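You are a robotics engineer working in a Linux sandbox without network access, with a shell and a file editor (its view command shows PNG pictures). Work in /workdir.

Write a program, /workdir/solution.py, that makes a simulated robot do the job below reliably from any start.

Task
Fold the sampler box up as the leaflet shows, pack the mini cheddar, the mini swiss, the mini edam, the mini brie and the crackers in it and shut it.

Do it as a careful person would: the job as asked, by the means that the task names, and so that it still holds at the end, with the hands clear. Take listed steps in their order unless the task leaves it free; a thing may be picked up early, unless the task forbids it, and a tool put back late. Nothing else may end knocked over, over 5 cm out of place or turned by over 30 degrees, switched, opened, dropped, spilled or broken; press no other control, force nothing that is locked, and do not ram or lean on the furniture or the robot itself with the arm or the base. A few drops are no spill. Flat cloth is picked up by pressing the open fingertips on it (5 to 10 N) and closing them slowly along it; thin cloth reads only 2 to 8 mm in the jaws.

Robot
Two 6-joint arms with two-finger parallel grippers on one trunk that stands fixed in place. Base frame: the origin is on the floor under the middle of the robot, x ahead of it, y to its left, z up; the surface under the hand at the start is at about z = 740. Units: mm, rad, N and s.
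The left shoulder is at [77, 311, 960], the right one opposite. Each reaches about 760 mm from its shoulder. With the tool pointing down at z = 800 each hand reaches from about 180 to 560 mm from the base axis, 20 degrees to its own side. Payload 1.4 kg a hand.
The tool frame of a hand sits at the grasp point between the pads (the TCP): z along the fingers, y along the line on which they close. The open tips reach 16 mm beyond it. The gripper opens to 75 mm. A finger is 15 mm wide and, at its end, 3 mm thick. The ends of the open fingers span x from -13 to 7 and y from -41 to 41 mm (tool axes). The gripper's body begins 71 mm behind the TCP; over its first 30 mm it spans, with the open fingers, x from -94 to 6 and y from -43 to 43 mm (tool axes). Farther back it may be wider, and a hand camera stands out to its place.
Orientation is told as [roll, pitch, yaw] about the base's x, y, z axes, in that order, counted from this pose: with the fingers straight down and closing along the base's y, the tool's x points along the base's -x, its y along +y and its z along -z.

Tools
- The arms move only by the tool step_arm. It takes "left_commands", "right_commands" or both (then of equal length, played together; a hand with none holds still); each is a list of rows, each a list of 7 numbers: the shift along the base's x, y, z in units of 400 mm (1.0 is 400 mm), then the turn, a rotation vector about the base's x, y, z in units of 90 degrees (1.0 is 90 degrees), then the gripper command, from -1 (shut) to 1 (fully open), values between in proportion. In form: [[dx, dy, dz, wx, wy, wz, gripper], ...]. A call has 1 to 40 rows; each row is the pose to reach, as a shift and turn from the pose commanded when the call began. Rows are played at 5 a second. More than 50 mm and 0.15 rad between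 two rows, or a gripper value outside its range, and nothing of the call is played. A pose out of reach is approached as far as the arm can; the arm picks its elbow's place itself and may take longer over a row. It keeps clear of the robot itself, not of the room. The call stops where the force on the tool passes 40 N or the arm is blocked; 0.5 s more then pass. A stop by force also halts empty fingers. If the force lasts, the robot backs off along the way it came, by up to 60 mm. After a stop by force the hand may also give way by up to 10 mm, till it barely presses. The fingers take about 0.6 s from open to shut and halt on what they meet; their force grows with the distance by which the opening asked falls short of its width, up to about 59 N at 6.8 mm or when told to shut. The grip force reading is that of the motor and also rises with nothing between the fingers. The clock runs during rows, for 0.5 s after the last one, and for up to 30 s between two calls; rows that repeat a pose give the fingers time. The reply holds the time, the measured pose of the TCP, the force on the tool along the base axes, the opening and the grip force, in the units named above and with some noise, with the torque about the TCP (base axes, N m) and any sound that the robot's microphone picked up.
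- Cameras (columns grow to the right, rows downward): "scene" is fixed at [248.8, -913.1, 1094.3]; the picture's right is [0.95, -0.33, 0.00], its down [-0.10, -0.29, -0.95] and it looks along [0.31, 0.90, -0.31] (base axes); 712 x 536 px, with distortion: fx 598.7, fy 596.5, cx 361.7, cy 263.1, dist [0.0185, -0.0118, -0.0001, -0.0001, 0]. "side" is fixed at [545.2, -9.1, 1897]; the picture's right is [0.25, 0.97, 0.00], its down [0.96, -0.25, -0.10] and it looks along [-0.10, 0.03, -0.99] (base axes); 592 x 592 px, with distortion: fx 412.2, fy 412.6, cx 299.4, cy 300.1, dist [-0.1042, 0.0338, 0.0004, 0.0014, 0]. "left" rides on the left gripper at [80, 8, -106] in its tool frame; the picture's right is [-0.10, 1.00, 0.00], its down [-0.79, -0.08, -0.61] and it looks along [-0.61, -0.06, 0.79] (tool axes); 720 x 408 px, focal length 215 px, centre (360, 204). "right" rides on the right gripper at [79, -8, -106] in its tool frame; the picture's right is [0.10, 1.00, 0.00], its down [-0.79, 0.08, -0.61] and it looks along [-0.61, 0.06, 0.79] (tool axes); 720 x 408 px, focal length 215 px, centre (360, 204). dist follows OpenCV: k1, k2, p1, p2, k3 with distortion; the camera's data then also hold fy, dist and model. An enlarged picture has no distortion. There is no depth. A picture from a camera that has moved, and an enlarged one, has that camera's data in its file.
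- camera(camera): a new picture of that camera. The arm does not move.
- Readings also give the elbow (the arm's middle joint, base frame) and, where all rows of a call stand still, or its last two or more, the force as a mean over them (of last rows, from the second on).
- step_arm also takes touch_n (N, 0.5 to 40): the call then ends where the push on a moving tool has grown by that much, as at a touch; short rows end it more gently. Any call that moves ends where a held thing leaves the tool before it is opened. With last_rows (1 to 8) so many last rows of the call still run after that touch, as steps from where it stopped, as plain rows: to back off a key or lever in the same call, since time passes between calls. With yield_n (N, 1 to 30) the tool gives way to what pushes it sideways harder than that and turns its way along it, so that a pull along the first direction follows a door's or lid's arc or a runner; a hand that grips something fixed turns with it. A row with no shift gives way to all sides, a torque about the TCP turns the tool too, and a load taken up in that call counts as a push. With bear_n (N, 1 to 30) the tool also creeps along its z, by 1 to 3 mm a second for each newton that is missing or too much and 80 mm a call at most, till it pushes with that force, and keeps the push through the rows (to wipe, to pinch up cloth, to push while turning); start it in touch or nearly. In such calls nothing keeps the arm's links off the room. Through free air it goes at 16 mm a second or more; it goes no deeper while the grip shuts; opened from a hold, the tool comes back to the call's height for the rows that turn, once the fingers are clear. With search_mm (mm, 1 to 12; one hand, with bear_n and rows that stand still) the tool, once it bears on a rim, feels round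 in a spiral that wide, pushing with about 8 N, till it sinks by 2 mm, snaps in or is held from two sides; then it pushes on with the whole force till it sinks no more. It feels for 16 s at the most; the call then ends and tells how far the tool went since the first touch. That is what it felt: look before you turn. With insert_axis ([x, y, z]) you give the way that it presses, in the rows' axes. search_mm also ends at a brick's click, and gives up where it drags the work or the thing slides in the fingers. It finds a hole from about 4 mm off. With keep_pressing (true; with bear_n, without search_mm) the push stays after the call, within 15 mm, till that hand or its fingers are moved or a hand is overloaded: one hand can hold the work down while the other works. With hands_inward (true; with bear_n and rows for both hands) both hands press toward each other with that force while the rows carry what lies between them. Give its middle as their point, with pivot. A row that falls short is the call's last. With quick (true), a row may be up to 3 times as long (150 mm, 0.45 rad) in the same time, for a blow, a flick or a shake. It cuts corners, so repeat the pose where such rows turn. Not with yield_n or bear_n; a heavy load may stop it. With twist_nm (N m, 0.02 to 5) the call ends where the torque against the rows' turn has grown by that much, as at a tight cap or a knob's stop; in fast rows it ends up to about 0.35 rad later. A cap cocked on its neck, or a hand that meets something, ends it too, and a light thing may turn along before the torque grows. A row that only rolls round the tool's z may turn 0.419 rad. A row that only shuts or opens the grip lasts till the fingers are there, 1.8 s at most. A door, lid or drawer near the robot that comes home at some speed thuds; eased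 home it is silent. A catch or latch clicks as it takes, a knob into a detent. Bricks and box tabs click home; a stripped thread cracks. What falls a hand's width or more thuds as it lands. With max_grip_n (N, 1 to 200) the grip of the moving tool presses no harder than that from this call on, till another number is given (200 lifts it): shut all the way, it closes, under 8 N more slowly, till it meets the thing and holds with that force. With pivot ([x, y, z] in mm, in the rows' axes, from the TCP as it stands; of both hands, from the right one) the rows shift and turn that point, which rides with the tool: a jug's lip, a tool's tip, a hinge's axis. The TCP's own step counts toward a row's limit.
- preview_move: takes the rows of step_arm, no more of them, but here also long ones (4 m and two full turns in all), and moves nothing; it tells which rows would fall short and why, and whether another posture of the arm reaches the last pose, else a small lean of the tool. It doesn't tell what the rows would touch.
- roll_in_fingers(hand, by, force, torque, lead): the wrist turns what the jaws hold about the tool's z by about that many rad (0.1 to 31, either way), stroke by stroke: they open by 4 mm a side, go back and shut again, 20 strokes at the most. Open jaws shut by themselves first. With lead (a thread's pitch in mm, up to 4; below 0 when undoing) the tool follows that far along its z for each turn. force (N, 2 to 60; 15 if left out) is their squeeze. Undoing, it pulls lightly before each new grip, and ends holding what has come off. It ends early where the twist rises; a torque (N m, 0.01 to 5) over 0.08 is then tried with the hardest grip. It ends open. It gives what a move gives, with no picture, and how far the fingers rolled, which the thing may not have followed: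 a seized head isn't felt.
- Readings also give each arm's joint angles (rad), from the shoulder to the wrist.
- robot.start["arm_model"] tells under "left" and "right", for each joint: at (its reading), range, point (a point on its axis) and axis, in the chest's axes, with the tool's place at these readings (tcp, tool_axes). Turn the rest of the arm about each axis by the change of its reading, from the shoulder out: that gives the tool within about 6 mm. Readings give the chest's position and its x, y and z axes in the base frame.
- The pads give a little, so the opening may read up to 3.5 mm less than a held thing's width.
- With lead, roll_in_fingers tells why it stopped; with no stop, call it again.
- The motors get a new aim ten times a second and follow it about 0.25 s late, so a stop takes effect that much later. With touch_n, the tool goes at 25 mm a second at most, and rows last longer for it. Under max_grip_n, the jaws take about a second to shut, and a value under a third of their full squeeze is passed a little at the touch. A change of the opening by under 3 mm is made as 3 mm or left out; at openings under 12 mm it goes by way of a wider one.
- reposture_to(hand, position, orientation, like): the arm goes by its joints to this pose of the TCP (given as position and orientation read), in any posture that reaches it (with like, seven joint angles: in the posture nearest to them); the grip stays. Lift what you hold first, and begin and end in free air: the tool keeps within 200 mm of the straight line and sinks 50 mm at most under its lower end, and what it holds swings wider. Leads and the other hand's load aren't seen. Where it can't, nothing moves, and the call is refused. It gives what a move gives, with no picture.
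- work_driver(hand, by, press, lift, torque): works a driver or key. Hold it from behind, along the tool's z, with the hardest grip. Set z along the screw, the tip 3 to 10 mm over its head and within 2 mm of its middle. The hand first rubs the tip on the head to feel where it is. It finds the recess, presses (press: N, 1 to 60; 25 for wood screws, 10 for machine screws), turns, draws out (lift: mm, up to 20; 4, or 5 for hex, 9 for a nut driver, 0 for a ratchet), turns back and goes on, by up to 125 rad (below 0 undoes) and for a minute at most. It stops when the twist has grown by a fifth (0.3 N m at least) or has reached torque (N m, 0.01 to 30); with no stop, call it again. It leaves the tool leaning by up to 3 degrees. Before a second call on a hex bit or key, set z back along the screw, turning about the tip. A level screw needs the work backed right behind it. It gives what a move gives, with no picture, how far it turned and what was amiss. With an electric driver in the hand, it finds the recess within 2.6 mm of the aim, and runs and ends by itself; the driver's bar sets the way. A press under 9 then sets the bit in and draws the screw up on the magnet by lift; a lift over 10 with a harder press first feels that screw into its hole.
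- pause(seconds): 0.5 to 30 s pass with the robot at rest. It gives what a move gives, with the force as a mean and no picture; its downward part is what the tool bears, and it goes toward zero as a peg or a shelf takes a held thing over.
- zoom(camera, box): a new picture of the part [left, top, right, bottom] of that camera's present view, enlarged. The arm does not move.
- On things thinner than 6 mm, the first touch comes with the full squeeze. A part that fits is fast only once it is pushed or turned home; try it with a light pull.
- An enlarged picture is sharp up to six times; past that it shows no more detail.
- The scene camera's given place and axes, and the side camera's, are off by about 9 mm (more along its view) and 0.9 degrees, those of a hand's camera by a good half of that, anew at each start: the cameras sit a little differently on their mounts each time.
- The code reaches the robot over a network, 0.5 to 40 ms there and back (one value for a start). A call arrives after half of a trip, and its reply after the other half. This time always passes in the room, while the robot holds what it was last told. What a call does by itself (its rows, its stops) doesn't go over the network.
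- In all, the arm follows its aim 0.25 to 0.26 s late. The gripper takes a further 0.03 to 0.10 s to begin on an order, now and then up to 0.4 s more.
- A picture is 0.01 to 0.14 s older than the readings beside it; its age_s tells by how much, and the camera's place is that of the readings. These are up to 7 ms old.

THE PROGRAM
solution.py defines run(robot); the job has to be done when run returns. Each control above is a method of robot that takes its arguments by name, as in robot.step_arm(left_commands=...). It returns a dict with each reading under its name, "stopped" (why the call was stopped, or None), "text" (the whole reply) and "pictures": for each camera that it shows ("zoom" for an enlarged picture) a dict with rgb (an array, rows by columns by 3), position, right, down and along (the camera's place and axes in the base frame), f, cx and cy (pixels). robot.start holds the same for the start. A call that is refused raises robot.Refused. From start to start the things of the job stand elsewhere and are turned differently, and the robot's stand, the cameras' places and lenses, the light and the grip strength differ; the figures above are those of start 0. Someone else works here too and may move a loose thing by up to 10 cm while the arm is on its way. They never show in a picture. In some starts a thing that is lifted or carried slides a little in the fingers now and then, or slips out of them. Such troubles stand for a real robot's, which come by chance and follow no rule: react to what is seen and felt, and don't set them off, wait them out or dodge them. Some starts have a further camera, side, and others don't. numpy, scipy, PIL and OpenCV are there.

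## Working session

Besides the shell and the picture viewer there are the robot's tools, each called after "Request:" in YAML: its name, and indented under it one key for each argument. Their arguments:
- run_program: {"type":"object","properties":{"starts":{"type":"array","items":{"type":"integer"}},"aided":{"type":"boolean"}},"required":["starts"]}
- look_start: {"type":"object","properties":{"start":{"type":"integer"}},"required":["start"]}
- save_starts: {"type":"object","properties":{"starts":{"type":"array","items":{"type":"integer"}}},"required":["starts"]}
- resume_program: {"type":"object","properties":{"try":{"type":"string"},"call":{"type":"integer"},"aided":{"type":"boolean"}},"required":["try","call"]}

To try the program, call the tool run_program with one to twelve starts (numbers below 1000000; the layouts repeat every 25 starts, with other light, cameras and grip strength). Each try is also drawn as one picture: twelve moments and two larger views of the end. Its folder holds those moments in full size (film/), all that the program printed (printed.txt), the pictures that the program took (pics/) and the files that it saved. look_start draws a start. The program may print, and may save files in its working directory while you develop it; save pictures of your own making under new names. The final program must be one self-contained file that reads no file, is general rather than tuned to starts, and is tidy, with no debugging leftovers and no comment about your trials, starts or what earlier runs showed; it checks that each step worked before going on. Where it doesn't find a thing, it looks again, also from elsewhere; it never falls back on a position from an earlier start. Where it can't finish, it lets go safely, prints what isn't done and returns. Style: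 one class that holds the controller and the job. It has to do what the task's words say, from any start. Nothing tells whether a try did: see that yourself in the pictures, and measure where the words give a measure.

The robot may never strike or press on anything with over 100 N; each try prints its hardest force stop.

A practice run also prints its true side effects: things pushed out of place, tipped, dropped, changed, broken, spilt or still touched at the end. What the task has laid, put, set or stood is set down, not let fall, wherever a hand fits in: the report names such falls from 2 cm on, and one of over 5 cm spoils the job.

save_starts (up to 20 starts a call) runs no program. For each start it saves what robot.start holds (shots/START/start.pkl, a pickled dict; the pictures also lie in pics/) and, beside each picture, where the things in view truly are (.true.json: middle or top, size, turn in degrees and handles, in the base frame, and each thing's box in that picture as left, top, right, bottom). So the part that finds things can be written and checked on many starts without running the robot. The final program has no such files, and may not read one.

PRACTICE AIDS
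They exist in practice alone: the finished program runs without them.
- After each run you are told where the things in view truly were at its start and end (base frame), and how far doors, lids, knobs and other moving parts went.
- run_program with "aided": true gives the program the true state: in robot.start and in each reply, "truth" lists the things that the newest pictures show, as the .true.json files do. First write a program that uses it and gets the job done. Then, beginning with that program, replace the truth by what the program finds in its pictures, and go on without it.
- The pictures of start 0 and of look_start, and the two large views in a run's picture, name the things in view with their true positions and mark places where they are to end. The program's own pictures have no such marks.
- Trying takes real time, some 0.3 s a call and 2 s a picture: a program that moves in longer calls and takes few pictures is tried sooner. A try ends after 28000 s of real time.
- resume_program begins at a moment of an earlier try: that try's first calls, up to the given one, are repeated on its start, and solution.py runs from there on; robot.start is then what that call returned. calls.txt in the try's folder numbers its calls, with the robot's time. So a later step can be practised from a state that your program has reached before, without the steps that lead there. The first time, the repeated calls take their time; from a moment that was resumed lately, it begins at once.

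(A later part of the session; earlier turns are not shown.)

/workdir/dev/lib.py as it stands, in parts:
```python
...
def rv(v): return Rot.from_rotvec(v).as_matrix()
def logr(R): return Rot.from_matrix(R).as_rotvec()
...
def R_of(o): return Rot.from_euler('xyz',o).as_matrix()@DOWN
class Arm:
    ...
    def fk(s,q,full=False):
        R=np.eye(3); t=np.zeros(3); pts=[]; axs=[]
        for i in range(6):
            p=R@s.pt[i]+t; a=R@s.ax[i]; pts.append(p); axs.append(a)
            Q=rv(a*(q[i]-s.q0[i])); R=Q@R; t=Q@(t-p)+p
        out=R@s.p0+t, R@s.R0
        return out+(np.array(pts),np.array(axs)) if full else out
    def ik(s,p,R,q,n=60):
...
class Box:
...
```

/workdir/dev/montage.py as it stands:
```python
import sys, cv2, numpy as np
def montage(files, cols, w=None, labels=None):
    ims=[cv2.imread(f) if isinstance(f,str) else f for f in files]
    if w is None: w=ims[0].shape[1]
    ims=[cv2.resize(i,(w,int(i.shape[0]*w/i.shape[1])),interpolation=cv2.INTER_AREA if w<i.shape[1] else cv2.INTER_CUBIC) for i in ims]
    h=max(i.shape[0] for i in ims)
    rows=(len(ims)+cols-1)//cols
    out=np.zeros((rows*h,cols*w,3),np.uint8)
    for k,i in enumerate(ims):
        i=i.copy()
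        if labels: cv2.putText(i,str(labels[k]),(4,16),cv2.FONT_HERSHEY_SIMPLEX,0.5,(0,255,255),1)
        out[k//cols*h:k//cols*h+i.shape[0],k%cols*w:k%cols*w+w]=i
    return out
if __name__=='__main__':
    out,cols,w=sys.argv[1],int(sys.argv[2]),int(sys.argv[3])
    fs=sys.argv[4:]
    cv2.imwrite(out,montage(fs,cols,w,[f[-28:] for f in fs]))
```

View /workdir/dev/rect.png

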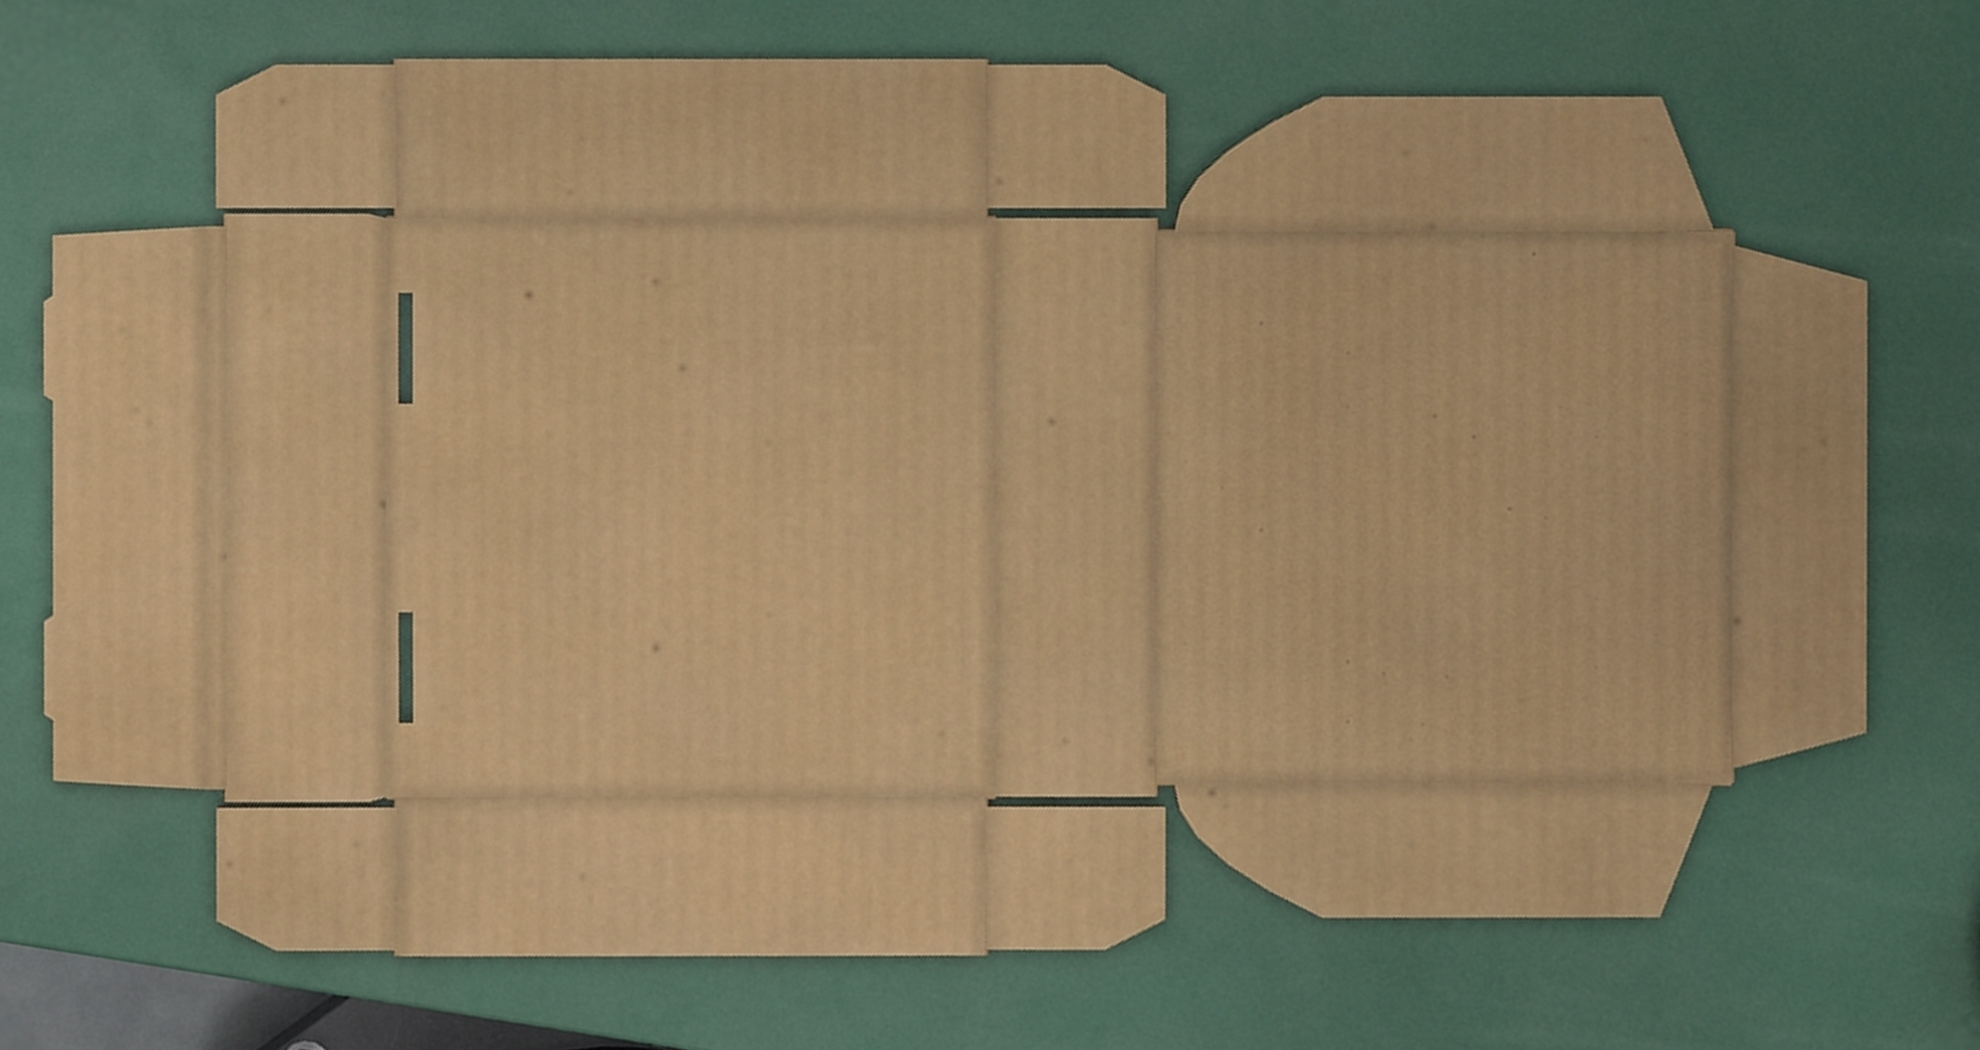

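```bash
cd /workdir; cat > dev/model.py <<'E'
import numpy as np, cv2
from lib import rv, logr, unit
TABLE=740.; CARD=3.
def _sym(half): return half+[(-x,y) for x,y in half[::-1]]
def _mir(poly,sx,sy=1):
    p=[(sx*x,sy*y) for x,y in poly]; return p if sx*sy>0 else p[::-1]
_SIDE=[(96.5,-98.2),(149.8,-98.2),(149.8,98.2),(96.5,98.2)]
_EAR=[(99.7,98.2),(147.7,98.2),(147.7,138.6),(137.5,158.2),(99.7,158.2)]
_WING=[(91.8,161.2),(100.5,162.8),(109.5,168.3),(118.8,178.5),(127.5,191.5),(136.8,210),(136.8,322.5),(91.8,341.2)]
# name: parent, hinge point, hinge axis, outline (counter-clockwise)
PANELS={'base':(None,None,None,_sym([(96.5,-101.6),(96.5,101.5)])),
 'front':('base',(0,-101.6),(-1,0),_sym([(98,-154.7),(98,-107),(96.5,-101.6)])),
 'top':('front',(0,-154.7),(-1,0),_sym([(93.7,-161.3),(94,-154.7)])),
 'inner':('top',(0,-161.3),(-1,0),_sym([(35.3,-212.6),(39,-215.7),(68,-215.7),(71.7,-212.6),(90.5,-212.6),(93.7,-161.3)])),
 'back':('base',(0,101.5),(1,0),_sym([(96.5,101.5),(96.5,154.4)])),
 'lid':('back',(0,154.4),(1,0),_sym([(92.5,154.4),(92.5,347.5)])),
 'flap':('lid',(0,347.5),(1,0),_sym([(87.3,347.5),(75.2,392)]))}
for s,n in ((1,'+'),(-1,'-')):
    PANELS['side'+n]=('base',(96.5*s,0),(0,-s),_mir(_SIDE,s))
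    PANELS['fear'+n]=('side'+n,(0,-98.2),(-1,0),_mir(_EAR,s,-1))
    PANELS['bear'+n]=('side'+n,(0,98.2),(1,0),_mir(_EAR,s))
    PANELS['wing'+n]=('lid',(91.8*s,0),(0,-s),_mir(_WING,s))
NAMES=list(PANELS); HINGES=NAMES[1:]
TRUE={'front wall':'front','wall top':'top','inner wall':'inner','back wall':'back','lid':'lid','lid flap':'flap',
 'right side':'side+','left side':'side-','right front ear':'fear+','left front ear':'fear-','right back ear':'bear+','left back ear':'bear-','right lid wing':'wing+','left lid wing':'wing-'}
def frames(ang):
    F={'base':(np.eye(3),np.array([0,0,CARD/2]))}
    for n in HINGES:
        par,pt,ax,_=PANELS[n]; R,t=F[par]; Q=rv(np.array([*ax,0.])*ang.get(n,0.)); p=np.array([*pt,0.])
        F[n]=(R@Q,t+R@(p-Q@p))
    return F
def camR(c):
    U,_,V=np.linalg.svd(np.array([c['right'],c['down'],c['along']]).T); return U@V
def project(c,P,R=None,t=None):
    R=camR(c) if R is None else R; t=c['position'] if t is None else t
    d=(P-t)@R; z=np.maximum(d[...,2],1.); x=d[...,0]/z; y=d[...,1]/z
    if 'dist' in c:
        k1,k2,p1,p2,k3=c['dist']; r=np.minimum(x*x+y*y,1.5); g=1+r*(k1+r*(k2+r*k3))
        x,y=x*g+2*p1*x*y+p2*(r+2*x*x),y*g+p1*(r+2*y*y)+2*p2*x*y
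    return np.stack([c['cx']+c['f']*x,c['cy']+c.get('fy',c['f'])*y],-1)
def sample(img,uv):
    uv=uv.astype(np.float32)-np.float32(.5); return cv2.remap(img,uv[...,0],uv[...,1],cv2.INTER_LINEAR,borderMode=cv2.BORDER_REPLICATE)
def flat_outline(step=5.):
    P=[];N=[]
    polys={n:np.array(v[3],np.float32) for n,v in PANELS.items()}
    for n,poly in polys.items():
        for a,b in zip(poly,np.roll(poly,-1,0)):
            L=np.linalg.norm(b-a); d=(b-a)/L; nn=np.array([d[1],-d[0]]); k=int(L//step)
            for i in range(k):
                p=a+d*L*(i+.5)/k; o=p+nn*6
                if all(cv2.pointPolygonTest(q,(float(o[0]),float(o[1])),False)<0 for q in polys.values()): P.append([*p,CARD]); N.append([*d,0])
    return np.array(P),np.array(N)
E
cat > dev/handfit.py <<'E'
from lib import *
from model import *
import pickle
P0,T0=flat_outline()
def true_box(truth):
    # refine the rounded truth from all hinge pivots
    a=[];b=[]
    for n,k in TRUE.items():
        if n in truth and k in('front','top','inner','back','lid','flap','side+','side-'):
            a.append(PANELS[k][1]); b.append(truth[n]['pivot'][:2])
    a.append((0,0)); b.append(truth['sampler box']['centre'][:2]); a,b=np.array(a,float),np.array(b)
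    am,bm=a.mean(0),b.mean(0); Hh=(a-am).T@(b-bm); th=np.arctan2(Hh[0,1]-Hh[1,0],Hh[0,0]+Hh[1,1])
    R=np.array([[np.cos(th),-np.sin(th)],[np.sin(th),np.cos(th)]]); return Box(bm-R@am,np.degrees(th))
def fit(c,B,R,t):
    P=B.o+P0@B.R.T; T=T0@B.R.T
    im=c['rgb'].astype(np.float32); Hh,W=im.shape[:2]
    red=im[...,0]
    sm=cv2.GaussianBlur(im,(0,0),1.2); s=sm.sum(2)+10
    card=((sm[...,0]-sm[...,1])/s>0.03)&((sm[...,1]-sm[...,2])/s>0.025)&(s>120)
    green=(sm[...,1]-sm[...,0])/s>0.05
    lab=cv2.GaussianBlur(card.astype(np.float32),(0,0),1)
    for rng in (45,35,25,16,10,6,3,2,2):
        uv=project(c,P,R,t); d=project(c,P+T*.5,R,t)-uv; d/=np.linalg.norm(d,axis=1)[:,None]+1e-9; n=np.c_[-d[:,1],d[:,0]]
        ok=(((P-t)@R)[:,2]>40)&(uv[:,0]>4)&(uv[:,1]>4)&(uv[:,0]<W-4)&(uv[:,1]<Hh-4)
        st=.5 if rng>4 else .25; o=np.arange(-rng-2,rng+2.01,st); L=uv[:,None]+n[:,None]*o[None,:,None]
        v=sample(lab if rng>4 else red,L); k=int(.75/st); g=np.zeros_like(v); g[:,k:-k]=v[:,:-2*k]-v[:,2*k:]
        gr=sample(green.astype(np.float32),L+n[:,None]*6); ca=sample(lab,L-n[:,None]*3)
        sc=g*gr*(ca>.5)*np.exp(-.5*(o/rng)**2); j=np.clip(sc.argmax(1),1,len(o)-2); i=np.arange(len(j))
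        ok&=sc[i,j]>(0.08 if rng>4 else 10)
        den=g[i,j-1]-2*g[i,j]+g[i,j+1]; off=o[j]+st*np.clip(.5*(g[i,j-1]-g[i,j+1])/np.where(den<-1e-6,den,-1e9),-1,1)
        tgt=uv+n*off[:,None]
        if ok.sum()<30: return None
        for it in range(4):
            res=lambda x:((project(c,P[ok],rv(x[3:])@R,t+x[:3])-tgt[ok])*n[ok]).sum(1)
            r=res(np.zeros(6)); J=np.array([(res(e*h)-r)/h for e,h in zip(np.eye(6),[.1]*3+[1e-4]*3)]).T
            sg=max(.3,rng/5); w=1/(1+(r/sg)**2)/sg**2
            A=J.T@(J*w[:,None]); x=-np.linalg.solve(A+np.diag([1/25]*3+[1/.03**2]*3),J.T@(w*r)); R=rv(x[3:])@R; t=t+x[:3]
    return R,t,ok.sum(),np.median(np.abs(r)),A,(uv[ok],uv[~ok])
if __name__=='__main__':
  for s in (11,4,7):
    D=pickle.load(open(f'/workdir/runs/007_start{s}/data.pkl','rb')); B=true_box(D['truth']); out=[]; ims=[]
    for h,i,c in D['pics']:
        f=fit(c,B,camR(c),c['position'])
        if f is None: continue
        R,t,n,med,A,(a,b)=f
        out.append((h,i,camR(c),c['position'],R,t,n,med,A))
        if s==11 and len(out)%5==0: print(h,i,n,round(med,2),t-c['position'],np.degrees(logr(R@camR(c).T)))
        im=c['rgb'][...,::-1].copy()
        for p in a: cv2.circle(im,(int(p[0]),int(p[1])),1,(0,0,255),-1)
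        ims.append(im)
    print(s,len(out),np.percentile([o[7] for o in out],[50,90,100]))
    pickle.dump(out,open(f'hf{s}.pkl','wb'))
    if s==11:
        from montage import montage; cv2.imwrite('m.png',montage(ims[::10],3,600))
E
cd dev; python3 handfit.py
```

```text
left 9 138 0.1 [ 5.8 -3.9 -3.4] [1.5 1.2 2.3]
left 20 146 0.11 [ 0.1 -1.2  2.7] [2.5 1.1 2.3]
left 29 194 0.11 [-3.9 -3.8  1.9] [2.1 1.7 2. ]
left 40 144 0.12 [-5.5  6.3  0.2] [2.3 2.5 2. ]
left 49 120 0.1 [ 5.3 -3.7 -2.8] [1.5 0.8 2. ]
right 61 123 0.1 [ 3.2  4.8 -4.7] [ 0.5 -2.5  0.7]
right 70 198 0.13 [ 2.4  2.  -6.2] [ 0.4 -3.   1.4]
right 81 150 0.13 [0.5 7.2 0.7] [-0.1 -2.5  0.3]
right 90 178 0.12 [ 2.2 -1.5 -3. ] [-0.5 -2.5  1. ]
right 101 84 0.09 [-1.9 11.2  0.2] [ 0.3 -2.   0.7]
right 110 105 0.07 [-5.7 12.8 -5.1] [ 1.  -2.   0.4]
11 56 [0.1 0.1 0.2]
4 56 [0.1 0.1 0.2]
7 56 [0.1 0.1 0.1]
```

View /workdir/dev/m.png

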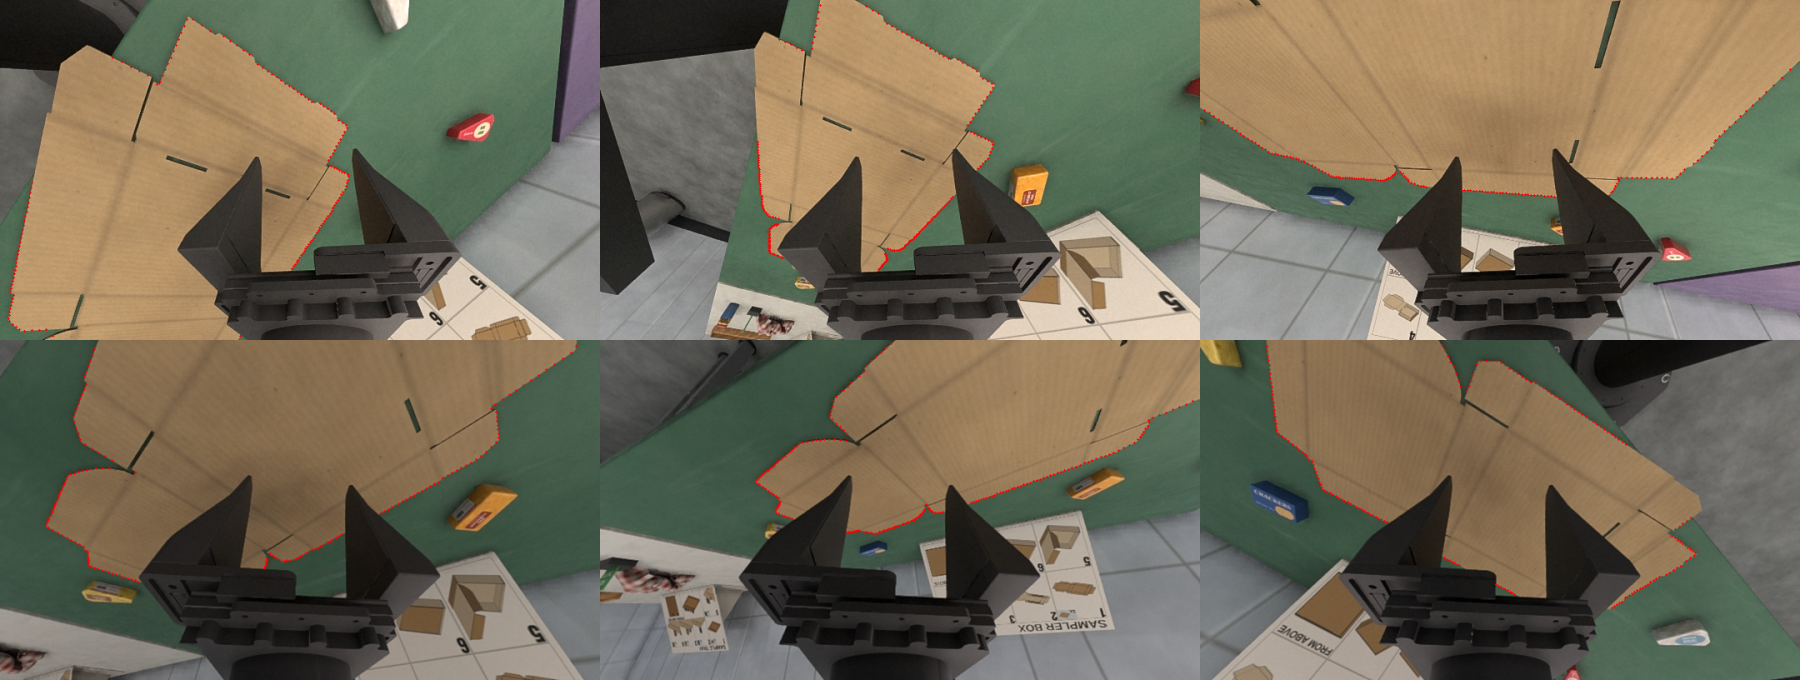

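```bash
cd /workdir
cat > dev/errmodel.py <<'E'
from lib import *
from model import *
from scipy.optimize import least_squares
import pickle,sys
np.set_printoptions(precision=2,suppress=True,linewidth=220)
def grav(A,q):
    p,R,pts,axs=A.fk(q,True)
    # point masses: (first joint it hangs beyond, place, kg)
    M=[(1,(pts[1]+pts[2])/2,1.47),(2,(pts[2]+pts[3])/2,0.98),(3,(pts[3]+pts[4])/2,0.47),(4,pts[5],0.40),(5,p+R@np.array([-35,0,-90]),0.7)]
    return np.array([sum(axs[j]@np.cross((c-pts[j])/1000,[0,0,-9.81*m]) for k,c,m in M if k>=j) for j in range(6)])
if __name__=='__main__':
 for s in (11,4,7):
  D=pickle.load(open(f'/workdir/runs/007_start{s}/data.pkl','rb')); F=pickle.load(open(f'hf{s}.pkl','rb'))
  for h in ('left','right'):
    A=Arm(D['start']['arm_model'][h],np.array(D['start']['chest position'])); obs=[]
    for hh,i,R0,t0,R,t,n,med,Inf in F:
        if hh!=h: continue
        L=D['log'][i]; q=np.array(L[h+'_joint angles'])[[0,1,3,4,5,6]]; p=np.array(L[h+'_position']);Rr=R_of(L[h+'_orientation'])
        q=A.ik(p,Rr,q)[0]; obs.append((q,Rr.T@R0,Rr.T@(t0-p),R,t,grav(A,q),np.tanh((L['cmd'][h]-q)/np.radians([.2,.8,.5,.5,.5,.5]))))
    Rm=obs[0][1]; tm=np.mean([o[2] for o in obs],0)
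    def res(x,mask):
        x=x*mask; out=[]
        for q,_,_,R,t,g,d in obs:
            p,Rr=A.fk(q+np.radians(x[:6]+x[15:21]*g+x[21:27]*d+x[27:33]*(q-q.mean()*0-obs[0][0])))
            Rc=Rr@rv(np.radians(x[9:12]))@Rm; tc=p+Rr@(tm+x[6:9])
            Q=rv([0,0,np.radians(x[14])]); c0=np.array([430,0,740]); tt=Q@(t-c0)+c0+[x[12],x[13],0]; RR=Q@R
            tip=lambda R_,t_:t_+R_@Rm.T@(np.array([0,0,16])-tm)
            out.append(np.r_[tip(Rc,tc)-tip(RR,tt),np.degrees(logr(Rc@RR.T))*3])
        return np.array(out)
    sig=np.r_[[3]*6,[3]*3,[.5]*3,.5,.5,.15,[.5]*6,[.5]*6,[1]*6]
    for name,idx in (('off',range(15)),('off+flex',range(21)),('off+flex+lash',range(27)),('all',range(33))):
        mask=np.zeros(33); mask[list(idx)]=1
        r=least_squares(lambda x:np.r_[res(x,mask).ravel()/.5,x/sig],np.zeros(33)); e=res(r.x,mask)
        print(s,h,name.ljust(14),'tip rms',e[:,:3].std(0),'rot',e[:,3:].std(0)/3)
        if name in('off+flex+lash',): print('      off',r.x[:6],'cam',r.x[6:12],'flex',r.x[15:21],'lash',r.x[21:27])
  print(np.array([o[5] for o in obs]).mean(0),np.array([o[5] for o in obs]).std(0))
E
cd dev; time python3 errmodel.py
```

```text
11 left off            tip rms [1.24 1.46 1.  ] rot [0.3  0.24 0.27]
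11 left off+flex       tip rms [1.03 1.55 0.67] rot [0.17 0.22 0.27]
11 left off+flex+lash  tip rms [0.56 0.82 0.58] rot [0.16 0.18 0.12]
      off [-0.52  1.69 -0.87  2.48  1.08  2.62] cam [ 3.02 -4.04  0.91  0.33  0.16  0.18] flex [ 0.   -0.07 -0.05  0.83  0.27  0.1 ] lash [-0.26 -0.06 -0.01 -0.08 -0.11 -0.14]
11 left all            tip rms [0.44 0.51 0.62] rot [0.16 0.18 0.15]
11 right off            tip rms [1.1  1.22 0.55] rot [0.21 0.25 0.24]
11 right off+flex       tip rms [0.95 1.03 0.59] rot [0.15 0.15 0.24]
11 right off+flex+lash  tip rms [0.48 0.55 0.52] rot [0.11 0.11 0.13]
      off [ 0.87 -1.17 -0.26 -2.12  1.19 -0.39] cam [-7.56  0.54  0.47 -0.07 -0.29 -0.02] flex [ 0.    0.06  0.21  0.57  0.62 -0.07] lash [-0.17 -0.07 -0.03 -0.11 -0.12 -0.12]
11 right all            tip rms [0.41 0.5  0.47] rot [0.12 0.12 0.1 ]
[ 0.   10.42  4.83  0.02 -0.01 -0.  ] [0.   1.87 0.33 0.28 0.12 0.01]
4 left off            tip rms [1.08 1.04 0.65] rot [0.28 0.15 0.26]
4 left off+flex       tip rms [0.85 1.1  0.63] rot [0.19 0.13 0.25]
4 left off+flex+lash  tip rms [0.53 0.49 0.56] rot [0.17 0.13 0.09]
      off [ 0.18 -1.76  1.4  -2.59 -0.45 -1.93] cam [-1.56 -0.63 -1.02  0.4  -0.39  0.09] flex [0.   0.07 0.03 0.53 0.21 0.09] lash [-0.19 -0.05 -0.04 -0.07 -0.14 -0.12]
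4 left all            tip rms [0.46 0.43 0.56] rot [0.17 0.12 0.11]
4 right off            tip rms [1.04 1.24 0.91] rot [0.19 0.3  0.25]
4 right off+flex       tip rms [0.9  0.99 0.91] rot [0.18 0.17 0.25]
4 right off+flex+lash  tip rms [0.55 0.54 0.88] rot [0.15 0.11 0.18]
      off [ 0.1  -0.09 -0.19  0.1   1.13 -3.97] cam [ 4.23 -1.39  0.05 -0.12  0.58 -0.04] flex [ 0.    0.02  0.13  0.63 -0.03 -0.16] lash [-0.18 -0.08 -0.04 -0.1  -0.15 -0.1 ]
4 right all            tip rms [0.55 0.38 0.87] rot [0.16 0.12 0.17]
[ 0.   10.39  4.83  0.02 -0.   -0.  ] [0.   1.9  0.33 0.27 0.13 0.01]
7 left off            tip rms [0.9  1.11 0.64] rot [0.26 0.22 0.24]
7 left off+flex       tip rms [0.78 1.09 0.57] rot [0.17 0.22 0.25]
7 left off+flex+lash  tip rms [0.45 0.35 0.45] rot [0.19 0.18 0.12]
      off [ 0.8  -1.26  0.38 -2.    0.69 -3.28] cam [-3.18 -1.12  5.1   0.14 -0.17  0.15] flex [0.   0.07 0.1  0.43 0.68 0.03] lash [-0.18 -0.04 -0.02 -0.05 -0.11 -0.12]
7 left all            tip rms [0.43 0.3  0.4 ] rot [0.19 0.19 0.13]
7 right off            tip rms [1.08 1.35 0.81] rot [0.33 0.24 0.19]
7 right off+flex       tip rms [0.96 1.27 0.85] rot [0.2  0.12 0.19]
7 right off+flex+lash  tip rms [0.49 0.53 0.58] rot [0.18 0.09 0.13]
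      off [ 0.36 -0.31 -0.42 -0.92  0.52 -1.7 ] cam [-3.71  1.41 -2.19 -0.55 -0.03 -0.12] flex [-0.    0.03  0.07  0.69  0.53  0.08] lash [-0.18 -0.12 -0.02 -0.02 -0.09 -0.07]
7 right all            tip rms [0.42 0.46 0.63] rot [0.18 0.1  0.12]
[ 0.   10.87  5.06  0.22 -0.    0.  ] [0.   1.23 0.32 0.34 0.18 0.01]
real	0m25.437s
user	0m25.360s
sys	0m0.203s
```

```bash
cd /workdir
cat > dev/tips.py <<'E'
from lib import *
from model import *
from montage import montage
import pickle
D=pickle.load(open('/workdir/runs/009_start9/data.pkl','rb')); ims=[]
for h,gap,(p,R),c in D['hp']:
    if c['f']<300: 
        print(h,gap,R.T@(c['position']-p),np.round(R.T@camR(c),3).T.ravel().tolist(),c['f']); continue
    im=c['rgb'][...,::-1].copy()
    for sg in (1,-1):
        for pt,col in (((0,0,0),(0,0,255)),((0,0,16),(0,255,255)),((5,0,16),(255,0,0)),((-5,0,16),(255,0,255))):
            u=project(c,p+R@(np.array(pt)+[0,sg*gap/2,0])); cv2.circle(im,(int(u[0]),int(u[1])),2,col,-1)
    ims.append(im)
cv2.imwrite('m.png',montage(ims,3,640))
E
cd dev; python3 tips.py
```

```text
left 75.0 [  79.6    8.7 -106.2] [-0.097, 0.995, 0.0, -0.787, -0.076, -0.612, -0.609, -0.06, 0.791] 215.4
left 38.0 [  79.6    8.8 -106.2] [-0.097, 0.995, 0.001, -0.787, -0.076, -0.612, -0.609, -0.06, 0.791] 215.4
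left 0.0 [  79.6    8.8 -106.2] [-0.097, 0.995, 0.001, -0.787, -0.076, -0.612, -0.609, -0.06, 0.791] 215.4
right 75.0 [  79.8   -7.  -106.8] [0.099, 0.995, -0.0, -0.786, 0.078, -0.613, -0.61, 0.061, 0.79] 215.4
right 38.0 [  79.9   -7.1 -106.8] [0.099, 0.995, -0.0, -0.786, 0.078, -0.613, -0.61, 0.061, 0.79] 215.4
right 0.0 [  79.9   -7.  -106.8] [0.099, 0.995, -0.0, -0.786, 0.078, -0.613, -0.61, 0.061, 0.79] 215.4
```

View /workdir/dev/m.png

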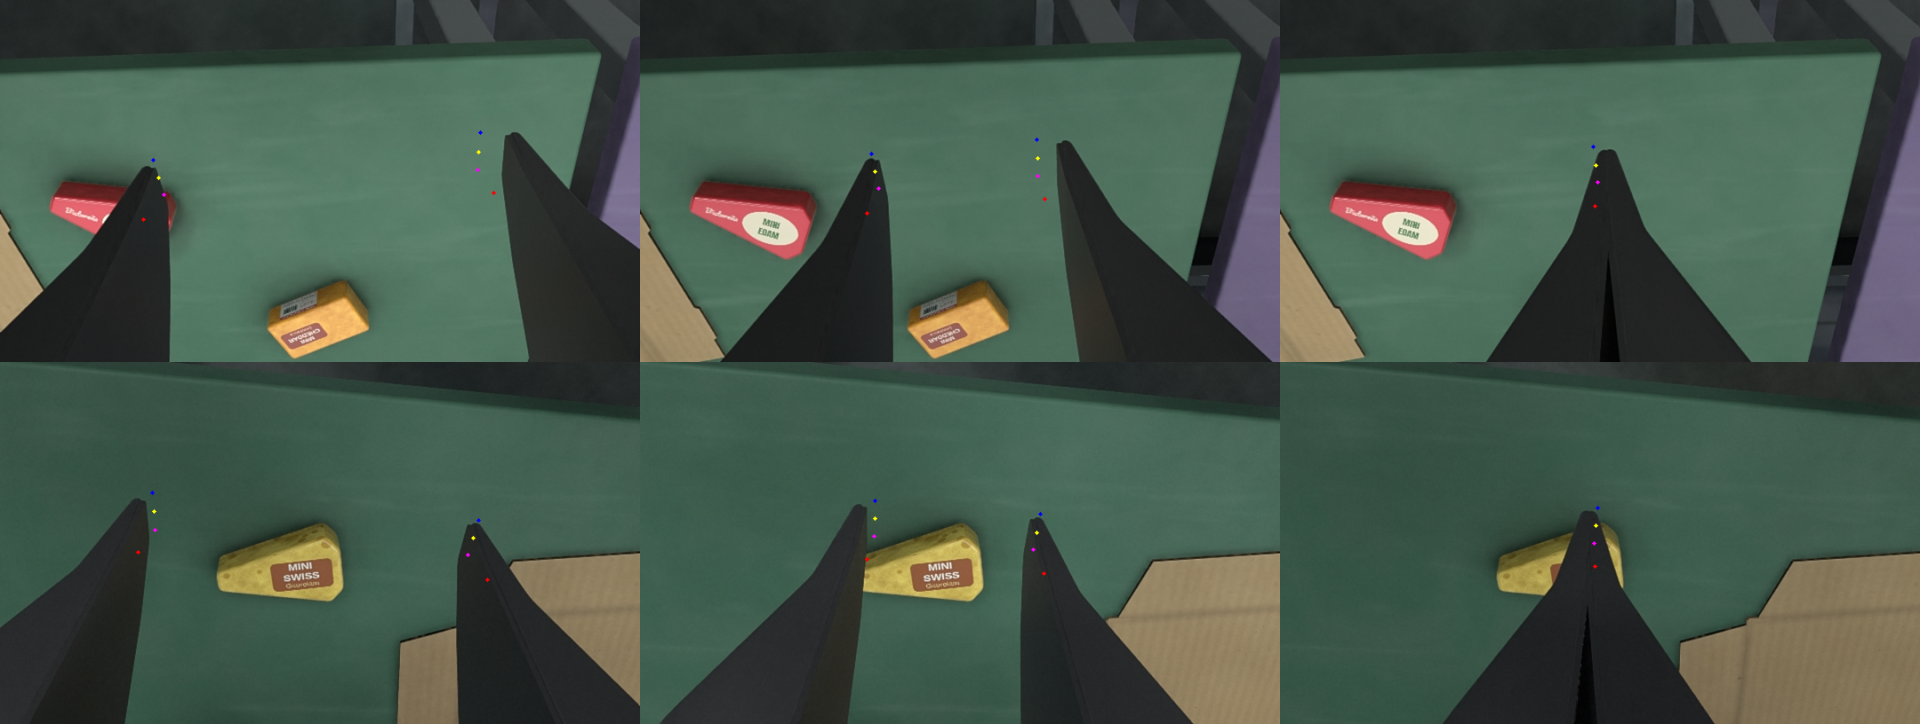

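```bash
cd /workdir; cat > dev/band.py <<'E'
from errmodel import *
X={j:[] for j in range(6)}
for k,s in enumerate((11,4,7)):
    D=pickle.load(open(f'/workdir/runs/007_start{s}/data.pkl','rb'))
    for h in ('left','right'):
        A=Arm(D['start']['arm_model'][h],np.array(D['start']['chest position'])); prev=None; pq=None
        for L in D['log']:
            q=A.ik(np.array(L[h+'_position']),R_of(L[h+'_orientation']),np.array(L[h+'_joint angles'])[[0,1,3,4,5,6]])[0]
            if prev is not None and not np.allclose(prev,L['cmd'][h]):
                g=grav(A,q)
                for j in range(6):
                    d=q[j]-pq[j]
                    if abs(d)>np.radians(.4): X[j].append((np.sign(d),np.degrees(L['cmd'][h][j]-q[j]),abs(g[j]),np.degrees(abs(d)),k*2+(h=='left'),g[j]))
            prev=L['cmd'][h]; pq=q
for j in range(6):
    x=np.array(X[j]); sm=x[:,3]<5
    for m,name in ((sm,'small'),(~sm,'large')):
        y=x[m]; Am=np.c_[y[:,0],y[:,0]*y[:,2],np.ones(len(y)),y[:,5]]; a=np.linalg.lstsq(Am,y[:,1],rcond=None)[0]
        r=(y[:,1]-Am@a)
        print(j,name,len(y),'a,b,bias,biasg',a,'res %.2f'%r.std(),'per arm',np.array([np.mean((r*y[:,0])[y[:,4]==i]) for i in range(6)]))
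E
cd dev; python3 band.py
```

```text
0 small 200 a,b,bias,biasg [0.41 0.   0.01 0.  ] res 0.12 per arm [ 0.01 -0.06 -0.02  0.01  0.03  0.03]
0 large 66 a,b,bias,biasg [0.29 0.   0.01 0.  ] res 0.17 per arm [ 0.02  0.04 -0.08 -0.    0.06 -0.07]
1 small 117 a,b,bias,biasg [ 0.48  0.1   0.08 -0.03] res 0.25 per arm [-0.17 -0.06  0.    0.02  0.1   0.07]
1 large 75 a,b,bias,biasg [-0.36  0.18 -0.6   0.03] res 0.29 per arm [-0.07 -0.05  0.   -0.07 -0.01  0.2 ]
2 small 168 a,b,bias,biasg [ 0.91 -0.02  0.51 -0.14] res 0.48 per arm [ 0.03 -0.2   0.12 -0.08 -0.    0.07]
2 large 77 a,b,bias,biasg [ 0.01  0.2  -0.08 -0.02] res 0.54 per arm [-0.09 -0.13 -0.07 -0.14 -0.06  0.51]
3 small 172 a,b,bias,biasg [ 0.58  0.47 -0.04  0.06] res 0.34 per arm [-0.2  -0.05 -0.04  0.08  0.12  0.1 ]
3 large 77 a,b,bias,biasg [ 0.92  0.03  0.02 -0.04] res 0.40 per arm [-0.13  0.16 -0.14 -0.02 -0.07  0.22]
4 small 173 a,b,bias,biasg [ 0.68  0.8   0.02 -0.46] res 0.22 per arm [-0.05 -0.02  0.02  0.11 -0.03 -0.04]
4 large 74 a,b,bias,biasg [ 0.75  1.25  0.01 -0.68] res 0.16 per arm [-0.07  0.06 -0.06  0.11 -0.02 -0.06]
5 small 179 a,b,bias,biasg [ 0.77  0.16  0.01 -0.5 ] res 0.20 per arm [-0.14  0.06  0.06  0.05  0.04 -0.05]
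5 large 86 a,b,bias,biasg [ 1.12 -3.38 -0.05 -2.91] res 0.31 per arm [-0.09  0.04 -0.04  0.09 -0.    0.01]
```

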